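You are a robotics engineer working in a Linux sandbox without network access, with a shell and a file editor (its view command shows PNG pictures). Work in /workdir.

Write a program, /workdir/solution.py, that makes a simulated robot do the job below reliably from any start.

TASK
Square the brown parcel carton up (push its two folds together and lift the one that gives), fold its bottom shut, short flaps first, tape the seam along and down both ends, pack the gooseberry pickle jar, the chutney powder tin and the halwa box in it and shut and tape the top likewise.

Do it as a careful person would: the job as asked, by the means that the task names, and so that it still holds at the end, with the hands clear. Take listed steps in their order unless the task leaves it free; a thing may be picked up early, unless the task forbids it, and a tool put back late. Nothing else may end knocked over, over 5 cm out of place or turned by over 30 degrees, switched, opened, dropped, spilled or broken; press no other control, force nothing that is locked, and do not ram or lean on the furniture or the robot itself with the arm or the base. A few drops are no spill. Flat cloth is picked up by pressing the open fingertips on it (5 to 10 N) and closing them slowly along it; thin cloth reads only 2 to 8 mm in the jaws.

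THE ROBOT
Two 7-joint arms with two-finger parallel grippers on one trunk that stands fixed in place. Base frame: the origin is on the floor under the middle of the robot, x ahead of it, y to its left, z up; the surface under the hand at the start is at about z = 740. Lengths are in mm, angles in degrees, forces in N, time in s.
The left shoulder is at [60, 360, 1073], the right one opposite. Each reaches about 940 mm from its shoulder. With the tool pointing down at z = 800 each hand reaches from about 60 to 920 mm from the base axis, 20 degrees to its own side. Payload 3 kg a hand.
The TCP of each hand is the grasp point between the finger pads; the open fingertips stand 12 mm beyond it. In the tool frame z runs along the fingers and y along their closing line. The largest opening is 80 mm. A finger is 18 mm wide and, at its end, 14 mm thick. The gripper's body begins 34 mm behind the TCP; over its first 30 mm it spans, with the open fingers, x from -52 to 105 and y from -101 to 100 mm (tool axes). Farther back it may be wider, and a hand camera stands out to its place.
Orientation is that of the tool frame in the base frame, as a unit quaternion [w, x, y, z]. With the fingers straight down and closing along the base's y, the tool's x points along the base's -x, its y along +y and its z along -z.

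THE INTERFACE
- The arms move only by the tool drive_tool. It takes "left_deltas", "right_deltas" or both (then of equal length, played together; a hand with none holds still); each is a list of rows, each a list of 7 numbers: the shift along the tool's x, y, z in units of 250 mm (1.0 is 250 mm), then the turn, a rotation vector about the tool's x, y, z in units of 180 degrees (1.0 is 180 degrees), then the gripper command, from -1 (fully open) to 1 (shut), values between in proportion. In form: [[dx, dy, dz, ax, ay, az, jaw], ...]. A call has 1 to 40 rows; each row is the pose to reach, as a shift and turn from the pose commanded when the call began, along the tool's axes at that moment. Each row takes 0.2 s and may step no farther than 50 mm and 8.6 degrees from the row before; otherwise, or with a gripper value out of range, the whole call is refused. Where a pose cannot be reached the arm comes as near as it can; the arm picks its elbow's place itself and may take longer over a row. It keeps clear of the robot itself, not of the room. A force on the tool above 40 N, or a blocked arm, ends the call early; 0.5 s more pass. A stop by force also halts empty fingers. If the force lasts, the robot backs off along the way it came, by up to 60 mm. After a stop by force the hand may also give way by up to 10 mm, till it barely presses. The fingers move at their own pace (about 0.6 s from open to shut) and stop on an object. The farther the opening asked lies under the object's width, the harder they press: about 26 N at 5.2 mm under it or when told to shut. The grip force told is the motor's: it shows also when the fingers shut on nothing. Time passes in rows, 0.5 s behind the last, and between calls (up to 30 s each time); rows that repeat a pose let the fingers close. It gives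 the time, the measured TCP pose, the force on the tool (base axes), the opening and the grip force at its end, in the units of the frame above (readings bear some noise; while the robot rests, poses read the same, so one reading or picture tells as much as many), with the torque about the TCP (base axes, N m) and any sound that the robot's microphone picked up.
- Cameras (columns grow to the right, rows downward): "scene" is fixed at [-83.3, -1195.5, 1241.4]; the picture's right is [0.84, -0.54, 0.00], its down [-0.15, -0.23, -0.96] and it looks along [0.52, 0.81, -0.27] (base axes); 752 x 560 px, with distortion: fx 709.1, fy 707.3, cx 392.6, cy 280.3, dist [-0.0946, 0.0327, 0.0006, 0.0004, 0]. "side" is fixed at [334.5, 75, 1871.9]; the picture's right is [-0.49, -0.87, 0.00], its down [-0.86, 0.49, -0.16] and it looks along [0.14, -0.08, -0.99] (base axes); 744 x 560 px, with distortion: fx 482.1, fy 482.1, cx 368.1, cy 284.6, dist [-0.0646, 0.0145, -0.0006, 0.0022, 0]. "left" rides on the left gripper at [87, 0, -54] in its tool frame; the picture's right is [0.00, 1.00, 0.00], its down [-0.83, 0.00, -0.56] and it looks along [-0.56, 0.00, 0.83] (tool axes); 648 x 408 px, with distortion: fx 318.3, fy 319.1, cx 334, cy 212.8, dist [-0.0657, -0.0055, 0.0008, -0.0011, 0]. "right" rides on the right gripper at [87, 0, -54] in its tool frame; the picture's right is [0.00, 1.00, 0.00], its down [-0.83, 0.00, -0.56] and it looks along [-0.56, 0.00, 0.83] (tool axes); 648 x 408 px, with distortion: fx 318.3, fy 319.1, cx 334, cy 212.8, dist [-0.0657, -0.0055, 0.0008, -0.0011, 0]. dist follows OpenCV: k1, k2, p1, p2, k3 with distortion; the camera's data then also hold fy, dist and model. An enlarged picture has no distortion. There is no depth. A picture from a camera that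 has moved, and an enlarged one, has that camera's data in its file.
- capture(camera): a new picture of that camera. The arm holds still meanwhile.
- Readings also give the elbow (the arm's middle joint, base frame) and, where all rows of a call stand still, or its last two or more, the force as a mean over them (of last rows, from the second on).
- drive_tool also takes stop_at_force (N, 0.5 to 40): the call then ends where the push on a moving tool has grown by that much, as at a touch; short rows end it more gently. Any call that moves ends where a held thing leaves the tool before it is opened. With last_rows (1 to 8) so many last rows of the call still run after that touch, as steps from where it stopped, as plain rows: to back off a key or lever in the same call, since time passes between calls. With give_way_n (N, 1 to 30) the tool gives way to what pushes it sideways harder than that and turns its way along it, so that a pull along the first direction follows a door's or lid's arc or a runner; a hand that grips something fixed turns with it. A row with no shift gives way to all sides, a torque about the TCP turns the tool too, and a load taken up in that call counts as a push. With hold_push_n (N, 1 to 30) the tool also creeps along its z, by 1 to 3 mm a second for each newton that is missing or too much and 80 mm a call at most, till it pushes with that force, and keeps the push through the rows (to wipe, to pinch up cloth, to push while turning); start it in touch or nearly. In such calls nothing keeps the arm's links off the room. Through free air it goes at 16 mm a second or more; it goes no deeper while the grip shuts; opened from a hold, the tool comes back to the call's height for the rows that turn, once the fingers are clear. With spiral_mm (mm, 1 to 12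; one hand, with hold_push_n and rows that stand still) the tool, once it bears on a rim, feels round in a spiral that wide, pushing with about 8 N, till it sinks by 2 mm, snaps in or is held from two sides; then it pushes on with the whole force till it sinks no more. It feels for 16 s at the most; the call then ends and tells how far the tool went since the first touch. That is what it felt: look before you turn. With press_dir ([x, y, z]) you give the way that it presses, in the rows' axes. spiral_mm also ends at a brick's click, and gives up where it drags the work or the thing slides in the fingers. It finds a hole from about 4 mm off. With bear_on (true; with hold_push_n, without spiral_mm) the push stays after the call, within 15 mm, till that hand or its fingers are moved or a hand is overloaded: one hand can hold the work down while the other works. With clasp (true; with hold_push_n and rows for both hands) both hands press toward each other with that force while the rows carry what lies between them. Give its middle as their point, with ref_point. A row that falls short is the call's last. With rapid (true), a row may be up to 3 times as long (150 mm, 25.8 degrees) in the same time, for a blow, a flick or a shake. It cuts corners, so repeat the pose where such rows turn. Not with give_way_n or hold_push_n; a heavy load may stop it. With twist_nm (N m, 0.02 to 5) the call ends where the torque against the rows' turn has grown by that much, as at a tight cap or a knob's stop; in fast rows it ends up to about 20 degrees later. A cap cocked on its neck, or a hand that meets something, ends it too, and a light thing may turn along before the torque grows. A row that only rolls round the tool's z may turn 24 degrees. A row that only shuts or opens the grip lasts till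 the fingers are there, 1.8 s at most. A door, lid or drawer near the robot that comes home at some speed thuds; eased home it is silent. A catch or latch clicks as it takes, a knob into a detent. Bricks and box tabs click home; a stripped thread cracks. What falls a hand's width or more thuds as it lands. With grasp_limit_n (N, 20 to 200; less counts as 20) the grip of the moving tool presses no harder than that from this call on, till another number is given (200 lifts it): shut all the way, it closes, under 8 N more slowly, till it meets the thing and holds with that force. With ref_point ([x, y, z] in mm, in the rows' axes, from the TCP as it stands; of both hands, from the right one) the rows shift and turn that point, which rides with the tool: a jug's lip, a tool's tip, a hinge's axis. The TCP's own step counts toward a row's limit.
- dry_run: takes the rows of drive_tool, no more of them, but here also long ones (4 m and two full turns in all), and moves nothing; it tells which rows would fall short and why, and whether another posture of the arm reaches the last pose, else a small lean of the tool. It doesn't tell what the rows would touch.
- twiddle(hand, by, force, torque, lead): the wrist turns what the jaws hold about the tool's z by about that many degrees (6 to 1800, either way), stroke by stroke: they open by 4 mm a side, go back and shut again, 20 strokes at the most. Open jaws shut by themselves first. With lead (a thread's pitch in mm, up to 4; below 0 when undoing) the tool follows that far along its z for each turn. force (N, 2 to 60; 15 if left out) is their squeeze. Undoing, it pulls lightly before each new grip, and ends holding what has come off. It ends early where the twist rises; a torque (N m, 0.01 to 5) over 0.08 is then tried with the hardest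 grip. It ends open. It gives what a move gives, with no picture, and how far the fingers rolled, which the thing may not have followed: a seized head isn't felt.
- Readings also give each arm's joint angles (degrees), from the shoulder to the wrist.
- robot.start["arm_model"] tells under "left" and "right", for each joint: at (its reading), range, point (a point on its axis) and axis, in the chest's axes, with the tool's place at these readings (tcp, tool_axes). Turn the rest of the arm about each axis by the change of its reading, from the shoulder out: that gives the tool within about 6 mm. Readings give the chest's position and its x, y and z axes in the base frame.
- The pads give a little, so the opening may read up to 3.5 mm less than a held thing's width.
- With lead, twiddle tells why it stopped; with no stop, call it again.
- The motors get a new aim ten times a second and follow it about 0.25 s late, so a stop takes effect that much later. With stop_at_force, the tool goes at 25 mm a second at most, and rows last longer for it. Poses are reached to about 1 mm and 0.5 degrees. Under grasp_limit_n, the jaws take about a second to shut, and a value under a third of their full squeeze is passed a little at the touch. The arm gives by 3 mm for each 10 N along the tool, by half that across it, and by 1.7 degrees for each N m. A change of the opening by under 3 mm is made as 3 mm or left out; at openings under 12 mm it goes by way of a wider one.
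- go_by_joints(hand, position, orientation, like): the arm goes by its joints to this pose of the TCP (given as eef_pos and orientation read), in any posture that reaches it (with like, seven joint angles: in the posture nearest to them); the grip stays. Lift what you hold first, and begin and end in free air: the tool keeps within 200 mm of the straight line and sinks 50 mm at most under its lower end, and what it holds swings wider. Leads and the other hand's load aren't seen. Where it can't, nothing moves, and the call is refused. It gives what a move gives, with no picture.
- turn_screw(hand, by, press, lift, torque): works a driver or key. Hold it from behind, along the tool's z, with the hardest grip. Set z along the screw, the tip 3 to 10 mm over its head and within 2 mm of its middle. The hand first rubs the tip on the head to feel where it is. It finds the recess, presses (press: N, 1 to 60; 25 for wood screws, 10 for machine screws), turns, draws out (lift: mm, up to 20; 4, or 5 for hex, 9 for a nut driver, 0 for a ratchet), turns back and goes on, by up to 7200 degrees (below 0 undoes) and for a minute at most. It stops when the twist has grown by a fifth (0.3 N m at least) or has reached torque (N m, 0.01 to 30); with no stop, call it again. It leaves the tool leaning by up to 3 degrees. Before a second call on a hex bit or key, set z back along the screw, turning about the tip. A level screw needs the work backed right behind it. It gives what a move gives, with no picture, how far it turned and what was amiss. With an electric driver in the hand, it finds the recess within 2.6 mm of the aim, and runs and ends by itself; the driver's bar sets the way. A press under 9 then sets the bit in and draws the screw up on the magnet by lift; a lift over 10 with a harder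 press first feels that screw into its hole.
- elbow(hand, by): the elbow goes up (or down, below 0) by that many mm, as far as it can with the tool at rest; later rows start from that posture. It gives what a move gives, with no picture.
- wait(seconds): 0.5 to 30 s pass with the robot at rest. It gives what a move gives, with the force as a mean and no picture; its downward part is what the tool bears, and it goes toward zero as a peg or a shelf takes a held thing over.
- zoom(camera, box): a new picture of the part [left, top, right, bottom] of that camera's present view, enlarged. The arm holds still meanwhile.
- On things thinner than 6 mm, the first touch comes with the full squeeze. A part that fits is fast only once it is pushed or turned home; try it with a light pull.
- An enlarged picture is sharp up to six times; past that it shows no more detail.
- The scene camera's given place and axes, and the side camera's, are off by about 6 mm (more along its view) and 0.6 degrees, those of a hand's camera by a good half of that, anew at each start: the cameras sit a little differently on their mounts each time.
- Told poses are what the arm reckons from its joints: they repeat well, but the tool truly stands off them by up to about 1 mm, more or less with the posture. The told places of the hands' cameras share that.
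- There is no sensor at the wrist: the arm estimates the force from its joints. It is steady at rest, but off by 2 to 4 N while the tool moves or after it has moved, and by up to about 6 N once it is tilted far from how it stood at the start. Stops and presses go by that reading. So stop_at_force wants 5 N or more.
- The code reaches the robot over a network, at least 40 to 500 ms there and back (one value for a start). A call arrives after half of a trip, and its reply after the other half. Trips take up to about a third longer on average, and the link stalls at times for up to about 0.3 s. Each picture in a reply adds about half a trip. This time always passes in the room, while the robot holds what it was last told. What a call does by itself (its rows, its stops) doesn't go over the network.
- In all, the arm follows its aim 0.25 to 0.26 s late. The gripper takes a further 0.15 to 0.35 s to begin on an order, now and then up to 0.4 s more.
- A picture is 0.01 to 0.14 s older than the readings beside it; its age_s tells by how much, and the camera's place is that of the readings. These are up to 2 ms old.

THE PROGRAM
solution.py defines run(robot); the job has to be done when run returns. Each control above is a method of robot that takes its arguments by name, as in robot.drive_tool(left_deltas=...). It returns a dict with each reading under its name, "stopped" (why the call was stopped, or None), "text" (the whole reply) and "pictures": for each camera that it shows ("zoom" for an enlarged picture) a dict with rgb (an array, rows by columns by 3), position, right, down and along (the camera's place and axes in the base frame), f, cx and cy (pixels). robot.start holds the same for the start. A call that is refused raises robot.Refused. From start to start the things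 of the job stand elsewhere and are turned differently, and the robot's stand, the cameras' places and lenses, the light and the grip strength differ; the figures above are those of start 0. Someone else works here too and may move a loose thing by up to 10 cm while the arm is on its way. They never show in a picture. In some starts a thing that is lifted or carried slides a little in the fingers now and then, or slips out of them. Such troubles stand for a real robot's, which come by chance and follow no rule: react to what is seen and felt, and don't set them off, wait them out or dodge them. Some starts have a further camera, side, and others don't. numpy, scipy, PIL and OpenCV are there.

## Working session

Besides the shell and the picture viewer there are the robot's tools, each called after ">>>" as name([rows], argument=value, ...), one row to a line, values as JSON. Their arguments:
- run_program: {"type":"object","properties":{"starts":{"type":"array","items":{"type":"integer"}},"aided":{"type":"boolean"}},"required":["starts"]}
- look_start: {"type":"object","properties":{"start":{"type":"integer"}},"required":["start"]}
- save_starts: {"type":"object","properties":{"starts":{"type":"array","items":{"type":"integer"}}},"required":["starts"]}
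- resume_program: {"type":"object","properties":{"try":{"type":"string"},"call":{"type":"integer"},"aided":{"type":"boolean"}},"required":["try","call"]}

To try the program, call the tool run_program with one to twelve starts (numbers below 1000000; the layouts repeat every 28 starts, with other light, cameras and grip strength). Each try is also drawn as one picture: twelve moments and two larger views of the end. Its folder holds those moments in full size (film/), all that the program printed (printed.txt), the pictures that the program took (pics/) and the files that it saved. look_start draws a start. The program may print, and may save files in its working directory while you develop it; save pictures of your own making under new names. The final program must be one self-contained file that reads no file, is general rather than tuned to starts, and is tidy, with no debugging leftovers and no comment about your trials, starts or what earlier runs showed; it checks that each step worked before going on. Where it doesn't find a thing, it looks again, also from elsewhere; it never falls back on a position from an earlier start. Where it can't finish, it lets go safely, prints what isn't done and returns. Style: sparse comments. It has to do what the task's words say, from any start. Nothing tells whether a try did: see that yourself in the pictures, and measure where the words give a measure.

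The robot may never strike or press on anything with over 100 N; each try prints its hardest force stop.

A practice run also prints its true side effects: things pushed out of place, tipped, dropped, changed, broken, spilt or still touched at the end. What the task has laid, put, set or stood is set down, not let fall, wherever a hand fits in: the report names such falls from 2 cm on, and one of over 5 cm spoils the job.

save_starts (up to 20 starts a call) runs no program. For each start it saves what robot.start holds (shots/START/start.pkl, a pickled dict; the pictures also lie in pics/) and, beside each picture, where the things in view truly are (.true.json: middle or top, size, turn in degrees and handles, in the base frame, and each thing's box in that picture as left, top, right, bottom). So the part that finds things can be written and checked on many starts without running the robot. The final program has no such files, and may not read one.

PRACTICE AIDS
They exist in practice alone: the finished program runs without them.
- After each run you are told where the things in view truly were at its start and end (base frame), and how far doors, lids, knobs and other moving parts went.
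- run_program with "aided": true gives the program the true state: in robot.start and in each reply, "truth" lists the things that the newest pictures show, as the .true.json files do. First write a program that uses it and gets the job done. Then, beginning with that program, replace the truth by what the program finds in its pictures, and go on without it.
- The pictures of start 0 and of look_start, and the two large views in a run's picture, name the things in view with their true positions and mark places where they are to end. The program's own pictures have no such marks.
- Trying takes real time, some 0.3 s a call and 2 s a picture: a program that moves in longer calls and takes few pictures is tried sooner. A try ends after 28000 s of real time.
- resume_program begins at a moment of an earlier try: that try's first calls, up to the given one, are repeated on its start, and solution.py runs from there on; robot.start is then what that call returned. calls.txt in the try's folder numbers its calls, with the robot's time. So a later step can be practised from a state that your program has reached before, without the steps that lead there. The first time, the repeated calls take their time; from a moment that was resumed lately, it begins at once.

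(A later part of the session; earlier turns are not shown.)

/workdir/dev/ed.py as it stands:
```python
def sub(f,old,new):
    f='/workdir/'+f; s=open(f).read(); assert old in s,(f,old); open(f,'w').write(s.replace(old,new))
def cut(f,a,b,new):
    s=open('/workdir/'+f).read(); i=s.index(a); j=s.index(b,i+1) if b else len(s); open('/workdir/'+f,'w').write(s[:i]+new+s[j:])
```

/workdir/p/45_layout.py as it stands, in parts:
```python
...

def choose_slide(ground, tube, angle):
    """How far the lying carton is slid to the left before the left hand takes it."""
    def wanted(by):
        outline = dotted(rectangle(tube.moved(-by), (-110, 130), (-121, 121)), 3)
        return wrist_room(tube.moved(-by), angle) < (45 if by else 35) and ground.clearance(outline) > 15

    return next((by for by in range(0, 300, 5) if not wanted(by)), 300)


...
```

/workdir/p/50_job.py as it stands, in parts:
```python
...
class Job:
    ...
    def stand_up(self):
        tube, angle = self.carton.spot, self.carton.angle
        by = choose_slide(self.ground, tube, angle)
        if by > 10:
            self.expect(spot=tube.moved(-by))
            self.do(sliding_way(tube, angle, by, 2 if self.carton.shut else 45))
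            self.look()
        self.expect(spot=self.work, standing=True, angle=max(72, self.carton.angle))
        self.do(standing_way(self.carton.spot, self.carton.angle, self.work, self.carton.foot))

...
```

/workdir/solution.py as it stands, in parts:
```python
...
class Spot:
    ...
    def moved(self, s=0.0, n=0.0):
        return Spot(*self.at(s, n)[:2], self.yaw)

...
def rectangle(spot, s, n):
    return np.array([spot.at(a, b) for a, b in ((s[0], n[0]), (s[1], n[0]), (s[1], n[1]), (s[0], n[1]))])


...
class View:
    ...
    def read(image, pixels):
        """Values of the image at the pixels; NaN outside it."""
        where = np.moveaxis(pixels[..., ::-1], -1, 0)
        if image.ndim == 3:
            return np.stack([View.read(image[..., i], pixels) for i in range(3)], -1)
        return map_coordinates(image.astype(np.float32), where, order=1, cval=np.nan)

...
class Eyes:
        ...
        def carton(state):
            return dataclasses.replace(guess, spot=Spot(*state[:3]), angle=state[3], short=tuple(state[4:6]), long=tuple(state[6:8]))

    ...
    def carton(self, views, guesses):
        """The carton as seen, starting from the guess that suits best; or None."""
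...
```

```bash
cd /workdir && cat > /tmp/e.py <<'E'
exec(open('dev/ed.py').read())
J,W,L,R='p/50_job.py','p/35_ways.py','p/45_layout.py','p/20_rig.py'
sub(L,"def choose_slide(ground, tube, angle):","def choose_slide(ground, tube, angle, shut):")
sub(L,"rectangle(tube.moved(-by), (-110, 130), (-121, 121)), 3)\n        return","rectangle(tube.moved(-by), (-110, 130), (-121, 52 if shut else 121)), 3)\n        return")
sub(J,"choose_slide(self.ground, tube, angle)","choose_slide(self.ground, tube, angle, self.carton.shut)")
E
python3 /tmp/e.py; dev/mk.sh 99 0; echo "NOTES=0" >> solution.py
```

```text
1922 lines
```

>>> run_program(starts=[92,93,94,95,98,99,100,101], aided=true)

```text
start 92: the program ran to its end; ended at 686 s after 266 calls; force stops 0; side effects: none; picture: runs/105_start92/film.png
truly, at the start (base frame, mm): brown parcel carton middle [590.0, -10.0, 742.0], turned -90.0 degrees; gooseberry pickle jar middle [541.0, 244.0, 782.0], turned -79.0 degrees; brown parcel carton inside top [545.0, -10.0, 813.0], turned -90.0 degrees; chutney powder tin middle [629.0, 261.0, 783.0], turned -79.0 degrees; halwa box middle [717.0, 278.0, 778.0], turned -79.0 degrees; brown parcel carton back bottom flap middle [504.0, -150.0, 751.0], turned to 0.0 degrees (shut 90.0, open 0.0); brown parcel carton back wall middle [590.0, -150.0, 751.0], turned to 178.0 degrees (shut 90.0, open 0.0); brown parcel carton right bottom flap middle [508.0, -180.0, 744.0], turned to -0.0 degrees (shut 90.0, open 0.0); brown parcel carton right wall middle [590.0, -180.0, 744.0], turned to 2.0 degrees (shut 90.0, open 0.0); brown parcel carton front bottom flap middle [504.0, -10.0, 742.0], turned to 0.0 degrees (shut 90.0, open 0.0); brown parcel carton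 left bottom flap middle [508.0, 20.0, 748.0], turned to 0.0 degrees (shut 90.0, open 0.0); brown parcel carton left wall middle [590.0, 20.0, 748.0], turned to 2.0 degrees (shut 90.0, open 0.0); food board middle [629.0, 261.0, 744.0], turned -79.0 degrees; brown parcel carton back top flap middle [676.0, -150.0, 751.0], turned to 0.0 degrees (shut 90.0, open 0.0); brown parcel carton right top flap middle [672.0, -180.0, 744.0], turned to -0.0 degrees (shut 90.0, open 0.0); brown parcel carton front top flap middle [676.0, -10.0, 742.0], turned to 0.0 degrees (shut 90.0, open 0.0)
truly, at the end (base frame, mm): brown parcel carton middle [589.0, -133.0, 792.0], turned -130.0 degrees; gooseberry pickle jar middle [486.0, -127.0, 781.0], turned -88.0 degrees; chutney powder tin middle [580.0, -52.0, 782.0], turned 91.0 degrees; halwa box middle [534.0, -89.0, 777.0], turned -69.0 degrees; brown parcel carton left top flap middle [576.0, -40.0, 839.0], turned to 90.0 degrees (shut 90.0, open 0.0); brown parcel carton right top flap middle [488.0, -139.0, 839.0], turned to 90.0 degrees (shut 90.0, open 0.0); brown parcel carton left wall middle [598.0, -12.0, 792.0], turned to 87.2 degrees (shut 90.0, open 0.0); brown parcel carton right wall middle [466.0, -167.0, 792.0], turned to 87.2 degrees (shut 90.0, open 0.0); brown parcel carton front top flap middle [562.0, -110.0, 843.0], turned to 90.3 degrees (shut 90.0, open 0.0); brown parcel carton back top flap middle [503.0, -68.0, 843.0], turned to 90.3 degrees (shut 90.0, open 0.0); brown parcel carton left bottom flap middle [576.0, -40.0, 745.0], turned to 89.7 degrees (shut 90.0, open 0.0); brown parcel carton back wall middle [476.0, -45.0, 792.0], turned to 92.8 degrees (shut 90.0, open 0.0); food board middle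 [629.0, 261.0, 744.0], turned -79.0 degrees; brown parcel carton front bottom flap middle [562.0, -110.0, 742.0], turned to 90.0 degrees (shut 90.0, open 0.0); yellow school t-shirt middle [929.0, 70.0, 775.0], its own corners (two of the hem, then the upper outer ends) [[848.0, 75.0, 742.0], [924.0, 93.0, 741.0], [945.0, -28.0, 741.0], [868.0, 143.0, 743.0]], the middle of its top edge [1021.0, 17.0, 742.0], 17% lying open; brown parcel carton back bottom flap middle [503.0, -68.0, 742.0], turned to 90.0 degrees (shut 90.0, open 0.0)
truly, parts that move: brown parcel carton back bottom flap turns from 90 (shut) to 0 (open) degrees: 0 at the start, -1.5 to 90.1 on the way, 90 at the end; brown parcel carton back wall turns from 90 (shut) to 0 (open) degrees: 178 at the start, 85.6 to 178 on the way, 92.8 at the end; brown parcel carton right bottom flap turns from 90 (shut) to 0 (open) degrees: -0 at the start, -0 to 106 on the way, 89.7 at the end; brown parcel carton right wall turns from 90 (shut) to 0 (open) degrees: 2 at the start, 2 to 94.4 on the way, 87.2 at the end; brown parcel carton front bottom flap turns from 90 (shut) to 0 (open) degrees: 0 at the start, -1.7 to 90.3 on the way, 90 at the end; brown parcel carton left bottom flap turns from 90 (shut) to 0 (open) degrees: 0 at the start, 0 to 105.1 on the way, 89.7 at the end; brown parcel carton left wall turns from 90 (shut) to 0 (open) degrees: 2 at the start, 2 to 94.4 on the way, 87.2 at the end; brown parcel carton back top flap turns from 90 (shut) to 0 (open) degrees: 0 at the start, -72.1 to 90.3 on the way, 90.3 at the end
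solution.py:1794: RuntimeWarning: Mean of empty slice.
  R=Rotation.align_vectors(Q-Q.mean(0),P-P.mean(0))[0].as_matrix()
  ret = ret.dtype.type(ret / rcount)

start 93: the program ran to its end; ended at 671 s after 287 calls; force stops 0; side effects: none; picture: runs/105_start93/film.png
truly, at the start (base frame, mm): brown parcel carton middle [548.0, -78.0, 742.0], turned -80.0 degrees; gooseberry pickle jar middle [672.0, 163.0, 782.0], turned 81.0 degrees; brown parcel carton inside top [504.0, -86.0, 813.0], turned -80.0 degrees; chutney powder tin middle [583.0, 177.0, 783.0], turned 81.0 degrees; halwa box middle [494.0, 190.0, 778.0], turned 81.0 degrees; brown parcel carton back wall middle [573.0, -215.0, 751.0], turned to 178.0 degrees (shut 90.0, open 0.0); brown parcel carton back bottom flap middle [488.0, -231.0, 751.0], turned to 0.0 degrees (shut 90.0, open 0.0); brown parcel carton right wall middle [579.0, -245.0, 744.0], turned to 2.0 degrees (shut 90.0, open 0.0); brown parcel carton right bottom flap middle [498.0, -260.0, 744.0], turned to -0.0 degrees (shut 90.0, open 0.0); brown parcel carton left wall middle [543.0, -48.0, 748.0], turned to 2.0 degrees (shut 90.0, open 0.0); brown parcel carton back top flap middle [658.0, -200.0, 751.0], turned to 0.0 degrees (shut 90.0, open 0.0); brown parcel carton front bottom flap middle [463.0, -93.0, 742.0], turned to 0.0 degrees (shut 90.0, open 0.0); brown parcel carton left bottom flap middle [462.0, -63.0, 748.0], turned to 0.0 degrees (shut 90.0, open 0.0); brown parcel carton right top flap middle [660.0, -230.0, 744.0], turned to -0.0 degrees (shut 90.0, open 0.0); brown parcel carton front top flap middle [633.0, -62.0, 742.0], turned to 0.0 degrees (shut 90.0, open 0.0); brown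 parcel carton left top flap middle [624.0, -33.0, 748.0], turned to 0.0 degrees (shut 90.0, open 0.0)
truly, at the end (base frame, mm): brown parcel carton middle [582.0, -183.0, 792.0], turned -130.0 degrees; gooseberry pickle jar middle [478.0, -180.0, 781.0], turned 72.0 degrees; chutney powder tin middle [572.0, -97.0, 782.0], turned -108.0 degrees; halwa box middle [525.0, -139.0, 777.0], turned 112.0 degrees; brown parcel carton left top flap middle [569.0, -90.0, 839.0], turned to 89.7 degrees (shut 90.0, open 0.0); brown parcel carton right top flap middle [481.0, -189.0, 839.0], turned to 89.7 degrees (shut 90.0, open 0.0); brown parcel carton left wall middle [590.0, -61.0, 792.0], turned to 87.2 degrees (shut 90.0, open 0.0); brown parcel carton right wall middle [460.0, -218.0, 792.0], turned to 87.2 degrees (shut 90.0, open 0.0); brown parcel carton front top flap middle [555.0, -160.0, 843.0], turned to 90.0 degrees (shut 90.0, open 0.0); brown parcel carton back top flap middle [495.0, -119.0, 843.0], turned to 90.0 degrees (shut 90.0, open 0.0); brown parcel carton left bottom flap middle [569.0, -90.0, 745.0], turned to 89.7 degrees (shut 90.0, open 0.0); brown parcel carton back wall middle [468.0, -96.0, 792.0], turned to 92.8 degrees (shut 90.0, open 0.0); food board middle [583.0, 177.0, 744.0], turned 81.0 degrees; brown parcel carton front bottom flap middle [555.0, -160.0, 742.0], turned to 90.0 degrees (shut 90.0, open 0.0); brown parcel carton back bottom flap middle [495.0, -119.0, 742.0], turned to 90.0 degrees (shut 90.0, open 0.0); yellow school t-shirt middle [929.0, -30.0, 775.0], its own corners (two of the hem, then the upper outer ends) [[848.0, -25.0, 742.0], [924.0, -7.0, 741.0], [945.0, -128.0, 741.0], [868.0, 43.0, 743.0]], the middle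 of its top edge [1021.0, -83.0, 742.0], 17% lying open
truly, parts that move: brown parcel carton back wall turns from 90 (shut) to 0 (open) degrees: 178 at the start, 85 to 178 on the way, 92.8 at the end; brown parcel carton back bottom flap turns from 90 (shut) to 0 (open) degrees: 0 at the start, -5 to 90 on the way, 90 at the end; brown parcel carton right wall turns from 90 (shut) to 0 (open) degrees: 2 at the start, 2 to 95 on the way, 87.2 at the end; brown parcel carton right bottom flap turns from 90 (shut) to 0 (open) degrees: -0 at the start, -0 to 103.2 on the way, 89.7 at the end; brown parcel carton left wall turns from 90 (shut) to 0 (open) degrees: 2 at the start, 2 to 95 on the way, 87.2 at the end; brown parcel carton back top flap turns from 90 (shut) to 0 (open) degrees: 0 at the start, -73.7 to 90 on the way, 90 at the end; brown parcel carton front bottom flap turns from 90 (shut) to 0 (open) degrees: 0 at the start, -1.5 to 90 on the way, 90 at the end; brown parcel carton left bottom flap turns from 90 (shut) to 0 (open) degrees: 0 at the start, 0 to 105.6 on the way, 89.7 at the end

start 94: the program ran to its end; ended at 661 s after 281 calls; force stops 0; side effects: none; picture: runs/105_start94/film.png
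truly, at the start (base frame, mm): brown parcel carton middle [585.0, -77.0, 742.0], turned -38.0 degrees; gooseberry pickle jar middle [590.0, 184.0, 782.0], turned -98.0 degrees; brown parcel carton inside top [557.0, -113.0, 813.0], turned -38.0 degrees; chutney powder tin middle [679.0, 172.0, 783.0], turned -98.0 degrees; halwa box middle [768.0, 160.0, 778.0], turned -98.0 degrees; brown parcel carton back bottom flap middle [642.0, -232.0, 751.0], turned to 0.0 degrees (shut 90.0, open 0.0); brown parcel carton right bottom flap middle [668.0, -247.0, 744.0], turned to -0.0 degrees (shut 90.0, open 0.0); brown parcel carton back wall middle [695.0, -164.0, 751.0], turned to 178.0 degrees (shut 90.0, open 0.0); brown parcel carton front bottom flap middle [532.0, -145.0, 742.0], turned to 0.0 degrees (shut 90.0, open 0.0); brown parcel carton left bottom flap middle [510.0, -124.0, 748.0], turned to 0.0 degrees (shut 90.0, open 0.0); food board middle [679.0, 172.0, 744.0], turned -98.0 degrees; blue tape gun middle [617.0, -482.0, 769.0], turned 24.0 degrees; brown parcel carton left wall middle [561.0, -59.0, 748.0], turned to 2.0 degrees (shut 90.0, open 0.0); brown parcel carton back top flap middle [748.0, -96.0, 751.0], turned to 0.0 degrees (shut 90.0, open 0.0); brown parcel carton left top flap middle [612.0, 6.0, 748.0], turned to 0.0 degrees (shut 90.0, open 0.0); brown parcel carton front top flap middle [638.0, -9.0, 742.0], turned to 0.0 degrees (shut 90.0, open 0.0)
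truly, at the end (base frame, mm): brown parcel carton middle [588.0, -167.0, 792.0], turned -130.0 degrees; gooseberry pickle jar middle [484.0, -157.0, 781.0], turned -88.0 degrees; brown parcel carton inside top [533.0, -121.0, 748.0], turned -130.0 degrees; chutney powder tin middle [578.0, -78.0, 782.0], turned 32.0 degrees; halwa box middle [528.0, -122.0, 777.0], turned -69.0 degrees; brown parcel carton left top flap middle [575.0, -74.0, 839.0], turned to 89.7 degrees (shut 90.0, open 0.0); brown parcel carton right top flap middle [487.0, -173.0, 839.0], turned to 89.7 degrees (shut 90.0, open 0.0); brown parcel carton left wall middle [597.0, -46.0, 792.0], turned to 87.2 degrees (shut 90.0, open 0.0); brown parcel carton right wall middle [466.0, -201.0, 792.0], turned to 87.2 degrees (shut 90.0, open 0.0); brown parcel carton front top flap middle [561.0, -144.0, 843.0], turned to 90.0 degrees (shut 90.0, open 0.0); brown parcel carton back top flap middle [502.0, -103.0, 843.0], turned to 90.0 degrees (shut 90.0, open 0.0); food board middle [679.0, 172.0, 744.0], turned -98.0 degrees; brown parcel carton left bottom flap middle [575.0, -74.0, 745.0], turned to 89.7 degrees (shut 90.0, open 0.0); brown parcel carton back wall middle [474.0, -80.0, 792.0], turned to 92.8 degrees (shut 90.0, open 0.0); brown parcel carton front bottom flap middle [561.0, -144.0, 742.0], turned to 90.0 degrees (shut 90.0, open 0.0); brown parcel carton back bottom flap middle [502.0, -103.0, 742.0], turned to 90.0 degrees (shut 90.0, open 0.0)
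truly, parts that move: brown parcel carton back bottom flap turns from 90 (shut) to 0 (open) degrees: 0 at the start, -1.8 to 90.1 on the way, 90 at the end; brown parcel carton right bottom flap turns from 90 (shut) to 0 (open) degrees: -0 at the start, -0 to 106 on the way, 89.7 at the end; brown parcel carton back wall turns from 90 (shut) to 0 (open) degrees: 178 at the start, 86.3 to 178 on the way, 92.8 at the end; brown parcel carton front bottom flap turns from 90 (shut) to 0 (open) degrees: 0 at the start, -2 to 90.2 on the way, 90 at the end; brown parcel carton left bottom flap turns from 90 (shut) to 0 (open) degrees: 0 at the start, 0 to 103.3 on the way, 89.7 at the end; brown parcel carton left wall turns from 90 (shut) to 0 (open) degrees: 2 at the start, 2 to 93.7 on the way, 87.2 at the end; brown parcel carton back top flap turns from 90 (shut) to 0 (open) degrees: 0 at the start, -76.2 to 90 on the way, 90 at the end; brown parcel carton left top flap turns from 90 (shut) to 0 (open) degrees: 0 at the start, -0.5 to 91.2 on the way, 89.7 at the end

start 95: the program ran to its end; ended at 756 s after 287 calls; force stops 0; side effects: none; picture: runs/105_start95/film.png
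truly, at the start (base frame, mm): brown parcel carton middle [547.0, -85.0, 742.0], turned -79.0 degrees; gooseberry pickle jar middle [619.0, 295.0, 782.0], turned -140.0 degrees; brown parcel carton inside top [503.0, -94.0, 813.0], turned -79.0 degrees; chutney powder tin middle [677.0, 226.0, 783.0], turned -140.0 degrees; halwa box middle [734.0, 156.0, 778.0], turned -140.0 degrees; brown parcel carton back wall middle [573.0, -223.0, 751.0], turned to 178.0 degrees (shut 90.0, open 0.0); food board middle [677.0, 226.0, 744.0], turned -140.0 degrees; brown parcel carton back bottom flap middle [488.0, -239.0, 751.0], turned to 0.0 degrees (shut 90.0, open 0.0); brown parcel carton right wall middle [579.0, -253.0, 744.0], turned to 2.0 degrees (shut 90.0, open 0.0); brown parcel carton right bottom flap middle [498.0, -268.0, 744.0], turned to -0.0 degrees (shut 90.0, open 0.0); brown parcel carton back top flap middle [658.0, -207.0, 751.0], turned to 0.0 degrees (shut 90.0, open 0.0); brown parcel carton front bottom flap middle [462.0, -102.0, 742.0], turned to 0.0 degrees (shut 90.0, open 0.0); brown parcel carton left wall middle [541.0, -56.0, 748.0], turned to 2.0 degrees (shut 90.0, open 0.0); brown parcel carton left bottom flap middle [460.0, -71.0, 748.0], turned to 0.0 degrees (shut 90.0, open 0.0); blue tape gun middle [599.0, -422.0, 769.0], turned 1.0 degrees; brown parcel carton front top flap middle [632.0, -69.0, 742.0], turned to 0.0 degrees (shut 90.0, open 0.0)
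truly, at the end (base frame, mm): brown parcel carton middle [588.0, -106.0, 792.0], turned -126.0 degrees; gooseberry pickle jar middle [481.0, -105.0, 781.0], turned -146.0 degrees; brown parcel carton inside top [530.0, -64.0, 748.0], turned -126.0 degrees; chutney powder tin middle [573.0, -21.0, 782.0], turned -147.0 degrees; halwa box middle [525.0, -64.0, 777.0], turned -65.0 degrees; brown parcel carton left top flap middle [568.0, -14.0, 839.0], turned to 89.8 degrees (shut 90.0, open 0.0); brown parcel carton right top flap middle [488.0, -119.0, 839.0], turned to 89.8 degrees (shut 90.0, open 0.0); brown parcel carton left wall middle [588.0, 16.0, 792.0], turned to 87.2 degrees (shut 90.0, open 0.0); brown parcel carton right wall middle [468.0, -149.0, 792.0], turned to 87.2 degrees (shut 90.0, open 0.0); brown parcel carton front top flap middle [559.0, -85.0, 843.0], turned to 90.1 degrees (shut 90.0, open 0.0); brown parcel carton back top flap middle [497.0, -48.0, 843.0], turned to 90.1 degrees (shut 90.0, open 0.0); food board middle [677.0, 226.0, 744.0], turned -140.0 degrees; brown parcel carton left bottom flap middle [568.0, -14.0, 745.0], turned to 89.7 degrees (shut 90.0, open 0.0); brown parcel carton back wall middle [468.0, -27.0, 792.0], turned to 92.8 degrees (shut 90.0, open 0.0); brown parcel carton front bottom flap middle [559.0, -85.0, 742.0], turned to 90.0 degrees (shut 90.0, open 0.0); brown parcel carton back bottom flap middle [497.0, -48.0, 742.0], turned to 90.0 degrees (shut 90.0, open 0.0)
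truly, parts that move: brown parcel carton back wall turns from 90 (shut) to 0 (open) degrees: 178 at the start, 85.7 to 178 on the way, 92.8 at the end; brown parcel carton back bottom flap turns from 90 (shut) to 0 (open) degrees: 0 at the start, -5.9 to 90.3 on the way, 90 at the end; brown parcel carton right wall turns from 90 (shut) to 0 (open) degrees: 2 at the start, 2 to 94.3 on the way, 87.2 at the end; brown parcel carton right bottom flap turns from 90 (shut) to 0 (open) degrees: -0 at the start, -0 to 104.9 on the way, 89.7 at the end; brown parcel carton back top flap turns from 90 (shut) to 0 (open) degrees: 0 at the start, -76.9 to 90.2 on the way, 90.1 at the end; brown parcel carton front bottom flap turns from 90 (shut) to 0 (open) degrees: 0 at the start, -2.4 to 90.2 on the way, 90 at the end; brown parcel carton left wall turns from 90 (shut) to 0 (open) degrees: 2 at the start, 2 to 94.3 on the way, 87.2 at the end; brown parcel carton left bottom flap turns from 90 (shut) to 0 (open) degrees: 0 at the start, 0 to 105.5 on the way, 89.7 at the end

start 98: the program ran to its end; ended at 714 s after 285 calls; force stops 0; side effects: none; picture: runs/105_start98/film.png
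truly, at the start (base frame, mm): brown parcel carton middle [540.0, -210.0, 742.0], turned -90.0 degrees; gooseberry pickle jar middle [423.0, 83.0, 782.0], turned -85.0 degrees; brown parcel carton inside top [495.0, -210.0, 813.0], turned -90.0 degrees; chutney powder tin middle [513.0, 90.0, 783.0], turned -86.0 degrees; halwa box middle [603.0, 97.0, 778.0], turned -85.0 degrees; food board middle [513.0, 90.0, 744.0], turned -85.0 degrees; brown parcel carton back top flap middle [626.0, -350.0, 751.0], turned to 0.0 degrees (shut 90.0, open 0.0); brown parcel carton back wall middle [540.0, -350.0, 751.0], turned to 178.0 degrees (shut 90.0, open 0.0); brown parcel carton right top flap middle [622.0, -380.0, 744.0], turned to -0.0 degrees (shut 90.0, open 0.0); brown parcel carton right wall middle [540.0, -380.0, 744.0], turned to 2.0 degrees (shut 90.0, open 0.0); brown parcel carton back bottom flap middle [454.0, -350.0, 751.0], turned to 0.0 degrees (shut 90.0, open 0.0); brown parcel carton right bottom flap middle [458.0, -380.0, 744.0], turned to -0.0 degrees (shut 90.0, open 0.0); brown parcel carton front top flap middle [626.0, -210.0, 742.0], turned to 0.0 degrees (shut 90.0, open 0.0); brown parcel carton left top flap middle [622.0, -180.0, 748.0], turned to 0.0 degrees (shut 90.0, open 0.0); blue tape gun middle [570.0, -580.0, 769.0], turned 10.0 degrees; brown parcel carton left wall middle [540.0, -180.0, 748.0], turned to 2.0 degrees (shut 90.0, open 0.0)
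truly, at the end (base frame, mm): brown parcel carton middle [596.0, -217.0, 792.0], turned -135.0 degrees; gooseberry pickle jar middle [495.0, -199.0, 781.0], turned -81.0 degrees; brown parcel carton inside top [545.0, -166.0, 748.0], turned -135.0 degrees; chutney powder tin middle [594.0, -133.0, 782.0], turned 20.0 degrees; halwa box middle [542.0, -167.0, 777.0], turned -74.0 degrees; brown parcel carton right top flap middle [495.0, -214.0, 839.0], turned to 89.7 degrees (shut 90.0, open 0.0); brown parcel carton left top flap middle [591.0, -123.0, 839.0], turned to 89.7 degrees (shut 90.0, open 0.0); brown parcel carton right wall middle [471.0, -240.0, 792.0], turned to 87.2 degrees (shut 90.0, open 0.0); brown parcel carton left wall middle [615.0, -96.0, 792.0], turned to 87.2 degrees (shut 90.0, open 0.0); brown parcel carton back top flap middle [515.0, -145.0, 843.0], turned to 90.0 degrees (shut 90.0, open 0.0); brown parcel carton front top flap middle [571.0, -192.0, 843.0], turned to 90.0 degrees (shut 90.0, open 0.0); brown parcel carton left bottom flap middle [591.0, -123.0, 745.0], turned to 89.7 degrees (shut 90.0, open 0.0); brown parcel carton back wall middle [490.0, -120.0, 792.0], turned to 92.8 degrees (shut 90.0, open 0.0); yellow school t-shirt middle [879.0, -130.0, 775.0], its own corners (two of the hem, then the upper outer ends) [[798.0, -125.0, 742.0], [874.0, -107.0, 741.0], [895.0, -228.0, 741.0], [818.0, -57.0, 743.0]], the middle of its top edge [971.0, -183.0, 742.0], 17% lying open; food board middle [513.0, 90.0, 744.0], turned -85.0 degrees; brown parcel carton back bottom flap middle [515.0, -145.0, 742.0], turned to 90.0 degrees (shut 90.0, open 0.0)
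truly, parts that move: brown parcel carton back top flap turns from 90 (shut) to 0 (open) degrees: 0 at the start, -74.4 to 90 on the way, 90 at the end; brown parcel carton back wall turns from 90 (shut) to 0 (open) degrees: 178 at the start, 85.6 to 178 on the way, 92.8 at the end; brown parcel carton right top flap turns from 90 (shut) to 0 (open) degrees: -0 at the start, -0 to 106.7 on the way, 89.7 at the end; brown parcel carton right wall turns from 90 (shut) to 0 (open) degrees: 2 at the start, 2 to 94.4 on the way, 87.2 at the end; brown parcel carton back bottom flap turns from 90 (shut) to 0 (open) degrees: 0 at the start, -5.5 to 90.1 on the way, 90 at the end; brown parcel carton right bottom flap turns from 90 (shut) to 0 (open) degrees: -0 at the start, -0 to 105.1 on the way, 89.7 at the end; brown parcel carton front top flap turns from 90 (shut) to 0 (open) degrees: 0 at the start, -70.9 to 90 on the way, 90 at the end; brown parcel carton left top flap turns from 90 (shut) to 0 (open) degrees: 0 at the start, -0.1 to 102.2 on the way, 89.7 at the end
solution.py:1794: RuntimeWarning: Mean of empty slice.
  R=Rotation.align_vectors(Q-Q.mean(0),P-P.mean(0))[0].as_matrix()
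  ret = ret.dtype.type(ret / rcount)

start 99: the program ran to its end; ended at 638 s after 272 calls; force stops 0; side effects: none; picture: runs/105_start99/film.png
truly, at the start (base frame, mm): brown parcel carton middle [590.0, -60.0, 742.0], turned -90.0 degrees; gooseberry pickle jar middle [528.0, 151.0, 782.0], turned 3.0 degrees; brown parcel carton inside top [545.0, -60.0, 813.0], turned -90.0 degrees; chutney powder tin middle [523.0, 241.0, 783.0], turned 3.0 degrees; halwa box middle [518.0, 331.0, 778.0], turned 3.0 degrees; brown parcel carton back bottom flap middle [504.0, -200.0, 751.0], turned to 0.0 degrees (shut 90.0, open 0.0); brown parcel carton back wall middle [590.0, -200.0, 751.0], turned to 178.0 degrees (shut 90.0, open 0.0); food board middle [523.0, 241.0, 744.0], turned 3.0 degrees; brown parcel carton right bottom flap middle [508.0, -230.0, 744.0], turned to -0.0 degrees (shut 90.0, open 0.0); brown parcel carton front bottom flap middle [504.0, -60.0, 742.0], turned to 0.0 degrees (shut 90.0, open 0.0); brown parcel carton left bottom flap middle [508.0, -30.0, 748.0], turned to 0.0 degrees (shut 90.0, open 0.0); brown parcel carton left wall middle [590.0, -30.0, 748.0], turned to 2.0 degrees (shut 90.0, open 0.0); brown parcel carton back top flap middle [676.0, -200.0, 751.0], turned to 0.0 degrees (shut 90.0, open 0.0); brown parcel carton front top flap middle [676.0, -60.0, 742.0], turned to 0.0 degrees (shut 90.0, open 0.0); brown parcel carton left top flap middle [672.0, -30.0, 748.0], turned to 0.0 degrees (shut 90.0, open 0.0); blue tape gun middle [620.0, -430.0, 769.0], turned 10.0 degrees
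truly, at the end (base frame, mm): brown parcel carton middle [587.0, -107.0, 792.0], turned -129.0 degrees; gooseberry pickle jar middle [481.0, -107.0, 781.0], turned -5.0 degrees; brown parcel carton inside top [531.0, -62.0, 748.0], turned -129.0 degrees; chutney powder tin middle [575.0, -23.0, 782.0], turned 174.0 degrees; halwa box middle [528.0, -66.0, 777.0], turned -67.0 degrees; brown parcel carton left top flap middle [572.0, -14.0, 839.0], turned to 90.0 degrees (shut 90.0, open 0.0); brown parcel carton right top flap middle [486.0, -116.0, 839.0], turned to 90.0 degrees (shut 90.0, open 0.0); brown parcel carton left wall middle [593.0, 14.0, 792.0], turned to 87.2 degrees (shut 90.0, open 0.0); brown parcel carton right wall middle [465.0, -144.0, 792.0], turned to 87.2 degrees (shut 90.0, open 0.0); brown parcel carton front top flap middle [559.0, -85.0, 843.0], turned to 90.3 degrees (shut 90.0, open 0.0); brown parcel carton back top flap middle [499.0, -45.0, 843.0], turned to 90.3 degrees (shut 90.0, open 0.0); brown parcel carton left bottom flap middle [572.0, -14.0, 745.0], turned to 89.7 degrees (shut 90.0, open 0.0); brown parcel carton back wall middle [471.0, -23.0, 792.0], turned to 92.8 degrees (shut 90.0, open 0.0); food board middle [523.0, 241.0, 744.0], turned 3.0 degrees; brown parcel carton front bottom flap middle [559.0, -85.0, 742.0], turned to 90.0 degrees (shut 90.0, open 0.0); brown parcel carton back bottom flap middle [499.0, -45.0, 742.0], turned to 90.0 degrees (shut 90.0, open 0.0)
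truly, parts that move: brown parcel carton back bottom flap turns from 90 (shut) to 0 (open) degrees: 0 at the start, -2.2 to 90.3 on the way, 90 at the end; brown parcel carton back wall turns from 90 (shut) to 0 (open) degrees: 178 at the start, 85.3 to 178 on the way, 92.8 at the end; brown parcel carton right bottom flap turns from 90 (shut) to 0 (open) degrees: -0 at the start, -0 to 105.1 on the way, 89.7 at the end; brown parcel carton front bottom flap turns from 90 (shut) to 0 (open) degrees: 0 at the start, -2.3 to 90.3 on the way, 90 at the end; brown parcel carton left bottom flap turns from 90 (shut) to 0 (open) degrees: 0 at the start, 0 to 105 on the way, 89.7 at the end; brown parcel carton left wall turns from 90 (shut) to 0 (open) degrees: 2 at the start, 2 to 94.7 on the way, 87.2 at the end; brown parcel carton back top flap turns from 90 (shut) to 0 (open) degrees: 0 at the start, -73.5 to 90.3 on the way, 90.3 at the end; brown parcel carton front top flap turns from 90 (shut) to 0 (open) degrees: 0 at the start, -71.6 to 90.3 on the way, 90.3 at the end

start 100: the program ran to its end; ended at 678 s after 290 calls; force stops 0; side effects: none; picture: runs/105_start100/film.png
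truly, at the start (base frame, mm): brown parcel carton middle [525.0, -205.0, 742.0], turned -80.0 degrees; gooseberry pickle jar middle [543.0, 198.0, 782.0], turned -119.0 degrees; brown parcel carton inside top [481.0, -213.0, 813.0], turned -80.0 degrees; chutney powder tin middle [621.0, 155.0, 783.0], turned -119.0 degrees; halwa box middle [700.0, 111.0, 778.0], turned -119.0 degrees; brown parcel carton back wall middle [548.0, -343.0, 751.0], turned to 178.0 degrees (shut 90.0, open 0.0); brown parcel carton right wall middle [554.0, -373.0, 744.0], turned to 2.0 degrees (shut 90.0, open 0.0); brown parcel carton back top flap middle [634.0, -329.0, 751.0], turned to 0.0 degrees (shut 90.0, open 0.0); food board middle [621.0, 155.0, 744.0], turned -119.0 degrees; brown parcel carton back bottom flap middle [463.0, -358.0, 751.0], turned to 0.0 degrees (shut 90.0, open 0.0); brown parcel carton right bottom flap middle [472.0, -387.0, 744.0], turned to -0.0 degrees (shut 90.0, open 0.0); blue tape gun middle [567.0, -530.0, 769.0], turned 35.0 degrees; brown parcel carton front top flap middle [610.0, -191.0, 742.0], turned to 0.0 degrees (shut 90.0, open 0.0); brown parcel carton left wall middle [520.0, -176.0, 748.0], turned to 2.0 degrees (shut 90.0, open 0.0); brown parcel carton left top flap middle [601.0, -162.0, 748.0], turned to 0.0 degrees (shut 90.0, open 0.0); brown parcel carton front bottom flap middle [440.0, -220.0, 742.0], turned to 0.0 degrees (shut 90.0, open 0.0)
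truly, at the end (base frame, mm): brown parcel carton middle [549.0, -167.0, 792.0], turned -127.0 degrees; gooseberry pickle jar middle [446.0, -169.0, 781.0], turned -125.0 degrees; brown parcel carton inside top [492.0, -124.0, 748.0], turned -127.0 degrees; chutney powder tin middle [536.0, -84.0, 782.0], turned -126.0 degrees; halwa box middle [490.0, -125.0, 777.0], turned -66.0 degrees; brown parcel carton right top flap middle [449.0, -179.0, 839.0], turned to 90.0 degrees (shut 90.0, open 0.0); brown parcel carton left top flap middle [531.0, -75.0, 839.0], turned to 90.0 degrees (shut 90.0, open 0.0); brown parcel carton right wall middle [429.0, -209.0, 792.0], turned to 87.3 degrees (shut 90.0, open 0.0); brown parcel carton left wall middle [551.0, -45.0, 792.0], turned to 87.3 degrees (shut 90.0, open 0.0); brown parcel carton back top flap middle [459.0, -108.0, 843.0], turned to 90.3 degrees (shut 90.0, open 0.0); brown parcel carton front top flap middle [521.0, -146.0, 843.0], turned to 90.3 degrees (shut 90.0, open 0.0); food board middle [621.0, 155.0, 744.0], turned -119.0 degrees; brown parcel carton left bottom flap middle [531.0, -75.0, 745.0], turned to 89.7 degrees (shut 90.0, open 0.0); brown parcel carton back wall middle [430.0, -87.0, 792.0], turned to 92.8 degrees (shut 90.0, open 0.0); brown parcel carton back bottom flap middle [459.0, -108.0, 742.0], turned to 90.0 degrees (shut 90.0, open 0.0); brown parcel carton front bottom flap middle [521.0, -146.0, 742.0], turned to 90.0 degrees (shut 90.0, open 0.0)
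truly, parts that move: brown parcel carton back wall turns from 90 (shut) to 0 (open) degrees: 178 at the start, 84.2 to 178 on the way, 92.8 at the end; brown parcel carton right wall turns from 90 (shut) to 0 (open) degrees: 2 at the start, 2 to 95.8 on the way, 87.3 at the end; brown parcel carton back top flap turns from 90 (shut) to 0 (open) degrees: 0 at the start, -73.7 to 90.3 on the way, 90.3 at the end; brown parcel carton back bottom flap turns from 90 (shut) to 0 (open) degrees: 0 at the start, -6.4 to 90.1 on the way, 90 at the end; brown parcel carton right bottom flap turns from 90 (shut) to 0 (open) degrees: -0 at the start, -0.1 to 105.3 on the way, 89.7 at the end; brown parcel carton front top flap turns from 90 (shut) to 0 (open) degrees: 0 at the start, -72.9 to 90.3 on the way, 90.3 at the end; brown parcel carton left wall turns from 90 (shut) to 0 (open) degrees: 2 at the start, 2 to 95.8 on the way, 87.3 at the end; brown parcel carton left top flap turns from 90 (shut) to 0 (open) degrees: 0 at the start, -0.1 to 106.3 on the way, 90 at the end

start 101: the program ran to its end; ended at 762 s after 336 calls; force stops 0; side effects: parcel chutney was dropped, not set down; chutney powder tin was let fall 9 cm into its place; picture: runs/105_start101/film.png
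truly, at the start (base frame, mm): brown parcel carton middle [557.0, -128.0, 742.0], turned -88.0 degrees; gooseberry pickle jar middle [719.0, 83.0, 782.0], turned 75.0 degrees; brown parcel carton inside top [513.0, -129.0, 813.0], turned -88.0 degrees; chutney powder tin middle [633.0, 107.0, 783.0], turned 75.0 degrees; halwa box middle [546.0, 130.0, 778.0], turned 75.0 degrees; brown parcel carton back wall middle [563.0, -267.0, 751.0], turned to 178.0 degrees (shut 90.0, open 0.0); brown parcel carton back bottom flap middle [477.0, -271.0, 751.0], turned to 0.0 degrees (shut 90.0, open 0.0); brown parcel carton right wall middle [564.0, -298.0, 744.0], turned to 2.0 degrees (shut 90.0, open 0.0); brown parcel carton right bottom flap middle [482.0, -301.0, 744.0], turned to -0.0 degrees (shut 90.0, open 0.0); brown parcel carton back top flap middle [649.0, -264.0, 751.0], turned to 0.0 degrees (shut 90.0, open 0.0); brown parcel carton right top flap middle [647.0, -294.0, 744.0], turned to -0.0 degrees (shut 90.0, open 0.0); brown parcel carton front bottom flap middle [471.0, -131.0, 742.0], turned to 0.0 degrees (shut 90.0, open 0.0); brown parcel carton left wall middle [556.0, -98.0, 748.0], turned to 2.0 degrees (shut 90.0, open 0.0); brown parcel carton left bottom flap middle [474.0, -101.0, 748.0], turned to 0.0 degrees (shut 90.0, open 0.0); brown parcel carton front top flap middle [644.0, -124.0, 742.0], turned to 0.0 degrees (shut 90.0, open 0.0); brown parcel carton left top flap middle [639.0, -94.0, 748.0], turned to 0.0 degrees (shut 90.0, open 0.0)
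truly, at the end (base frame, mm): brown parcel carton middle [573.0, -196.0, 792.0], turned -126.0 degrees; gooseberry pickle jar middle [560.0, -112.0, 781.0], turned -117.0 degrees; brown parcel carton inside top [515.0, -154.0, 748.0], turned -126.0 degrees; chutney powder tin middle [563.0, 147.0, 775.0], turned 59.0 degrees; halwa box middle [513.0, -157.0, 777.0], turned 115.0 degrees; brown parcel carton left top flap middle [553.0, -104.0, 839.0], turned to 89.9 degrees (shut 90.0, open 0.0); brown parcel carton right top flap middle [473.0, -209.0, 839.0], turned to 89.9 degrees (shut 90.0, open 0.0); brown parcel carton left wall middle [572.0, -74.0, 792.0], turned to 87.2 degrees (shut 90.0, open 0.0); brown parcel carton right wall middle [453.0, -239.0, 792.0], turned to 87.2 degrees (shut 90.0, open 0.0); brown parcel carton front top flap middle [544.0, -175.0, 843.0], turned to 90.2 degrees (shut 90.0, open 0.0); brown parcel carton back top flap middle [482.0, -138.0, 843.0], turned to 90.0 degrees (shut 90.0, open 0.0); food board middle [633.0, 107.0, 744.0], turned 75.0 degrees; brown parcel carton left bottom flap middle [553.0, -104.0, 745.0], turned to 89.7 degrees (shut 90.0, open 0.0); brown parcel carton back wall middle [453.0, -117.0, 792.0], turned to 92.8 degrees (shut 90.0, open 0.0); brown parcel carton front bottom flap middle [544.0, -175.0, 742.0], turned to 90.0 degrees (shut 90.0, open 0.0); brown parcel carton back bottom flap middle [482.0, -138.0, 742.0], turned to 90.0 degrees (shut 90.0, open 0.0)
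truly, parts that move: brown parcel carton back wall turns from 90 (shut) to 0 (open) degrees: 178 at the start, 85.7 to 178 on the way, 92.8 at the end; brown parcel carton back bottom flap turns from 90 (shut) to 0 (open) degrees: 0 at the start, -4.8 to 90.3 on the way, 90 at the end; brown parcel carton right wall turns from 90 (shut) to 0 (open) degrees: 2 at the start, 2 to 94.3 on the way, 87.2 at the end; brown parcel carton right bottom flap turns from 90 (shut) to 0 (open) degrees: -0 at the start, -0 to 103.3 on the way, 89.7 at the end; brown parcel carton back top flap turns from 90 (shut) to 0 (open) degrees: 0 at the start, -85.2 to 90 on the way, 90 at the end; brown parcel carton right top flap turns from 90 (shut) to 0 (open) degrees: -0 at the start, -0 to 89.9 on the way, 89.9 at the end; brown parcel carton front bottom flap turns from 90 (shut) to 0 (open) degrees: 0 at the start, -2.3 to 90.2 on the way, 90 at the end; brown parcel carton left wall turns from 90 (shut) to 0 (open) degrees: 2 at the start, 2 to 94.3 on the way, 87.2 at the end
```

```bash
cd /workdir; sed -n '/^== 10/,/^== 14/p' runs/105_start101/log.txt | cut -c1-230; grep -H "Interrupted\|Trace" runs/105_*/log.txt | cut -c1-200; grep -H "^seam" runs/105_*/log.txt | tr '\n' ' ' | sed 's/runs.105_start//g;s/.log.txt:seam//g'
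```

```text
== 10 pack the halwa box #155 t387 real489
item halwa 0.98 0.95 0.0
  #162 halwa ('(545.4,130.0,74.5)', np.int64(68)) ('(-0.2,0.6,-0.5)', 68.0)
   #166 t407 drive  22 L[0.5 0.1 0.8] 27 R[-0.5  1.1  0.8] 50  stopped in row 5 (left hand): the held thing left the tool; the commanded pose is now the 
Interrupted: stopped in row 5 (left hand): the held thing left the tool; the commanded pose is now the measured one
  #173 fit (517.8,-148.5,234.1) th92 up s1/1 l-57/-57 q1.00 from(-0.2,0.2,0.0) err(0.4,-2.0,-0.3) true th87 up bt=-54 ft=-54 lt=-0 rt=1
inside halwa 0.029893487691879272
item halwa 0.99 0.98 0.0
  #180 halwa ('(546.0,129.8,74.3)', np.int64(68)) ('(-0.2,-0.0,-0.7)', 68.0)
   #190 MOVED halwa box by[ -27. -279.   -1.] to[ 519. -149.  777.] [747.0, 807.0]
  #191 fit (517.6,-148.4,234.1) th92 up s1/1 l-56/-56 q1.00 from(-0.0,0.2,-0.1) err(0.7,-2.0,-0.2) true th87 up bt=-54 ft=-54 lt=-0 rt=1
inside halwa 0.9473684430122375
== 11 pack the gooseberry pickle jar #191 t450 real550
item goose 0.93 0.73 0.0
  #198 goose ('(717.3,82.8,0.1)', np.int64(76)) ('(-0.7,1.5,-74.9)', 76.0)
   #208 MOVED gooseberry by[-245. -275.   -1.] to[ 474. -192.  781.] [747.0, 815.0]
  #209 fit (517.7,-148.6,234.1) th92 up s1/1 l-57/-56 q1.00 from(-0.1,-0.2,0.1) err(0.8,-1.7,-0.2) true th87 up bt=-54 ft=-54 lt=-0 rt=1
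inside goose 1.0
== 12 pack the chutney powder tin #209 t490 real589
item chutn 0.96 0.93 0.0
  #216 chutn ('(632.0,106.4,-0.0)', np.int64(78)) ('(-0.8,0.8,-75.0)', 78.0)
   #220 t512 drive  40 L[ 0.2 -1.6  0.4] 42 R[-1.4  1.   0.9] 64 heard: thud stopped in row 8 (left hand): the held thing left the tool; the commanded pose is now the 
Interrupted: stopped in row 8 (left hand): the held thing left the tool; the commanded pose is now the measured one
   #226 MOVED chutney po by[-70.  40.  -8.] to[563. 147. 775.] [742.0, 808.0]
  #227 fit (517.6,-148.2,234.1) th92 up s1/1 l-57/-56 q1.00 from(0.2,0.3,-0.0) err(0.6,-2.1,-0.2) true th87 up bt=-54 ft=-54 lt=-0 rt=1
inside chutn 0.0
item chutn 0.35 0.81 0.88
  #234 chutn None None
item chutn 0.36 0.73 0.88
  #241 chutn None None
item chutn 0.99 0.88 0.0
  #248 chutn ('(473.9,-185.0,-0.2)', np.int64(78)) ('(-330.4,-94.6,-59.2)', 68.0)
item chutn 0.5 0.72 0.0
  #256 chutn ('(469.2,-191.0,0.1)', np.int64(78)) ('(-338.0,-93.7,-58.9)', 68.0)
   #267 MOVED gooseberry by[90. 88.  0.] to[ 564. -104.  781.] [747.0, 815.0]
  #268 fit (514.9,-147.4,233.1) th92 up s0/1 l-57/-56 q1.00 from(-1.0,2.7,0.9) err(0.4,-2.0,-0.2) true th87 up bt=-54 ft=-54 lt=-0 rt=1
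inside chutn 1.0
== 13 fold the short top flaps #268 t587 real681
   #272 t602 drive  8 L[ 1.3 -1.2  3.8] 0 R[-1.   0.9  5.8] 0  stopped in row 8 (right hand): the force on the tool changed by as much as was asked; the 
  #278 fit (515.0,-147.3,233.2) th92 up s55/55 l-58/-56 q0.91 from(0.2,-0.0,-0.1) err(0.1,-1.9,-0.2) true th87 up bt=-54 ft=-54 lt=49 rt=51
== 14 fold the long top flaps #278 t613 real708
runs/105_start101/log.txt:Interrupted: stopped in row 5 (left hand): the held thing left the tool; the commanded pose is now the measured one
runs/105_start101/log.txt:Interrupted: stopped in row 8 (left hand): the held thing left the tool; the commanded pose is now the measured one
100 [0.8 0.7 1. ] 100 [0.8 0.7 0.7] 101 [0.8 0.7 1. ] 101 [0.8 0.7 0.7] 92 [0.8 0.7 1. ] 92 [0.8 0.7 0.6] 93 [0.8 0.7 0.9] 93 [0.8 0.7 0.6] 94 [0.8 0.7 1. ] 94 [0.8 0.7 0.7] 95 [0.8 0.8 1. ] 95 [0.8 0.7 0.6] 98 [0.7 0.7 0.9] 98 [0.8 0.7 0.7] 99 [0.8 0.7 0.9] 99 [0.8 0.7 0.7] 
```

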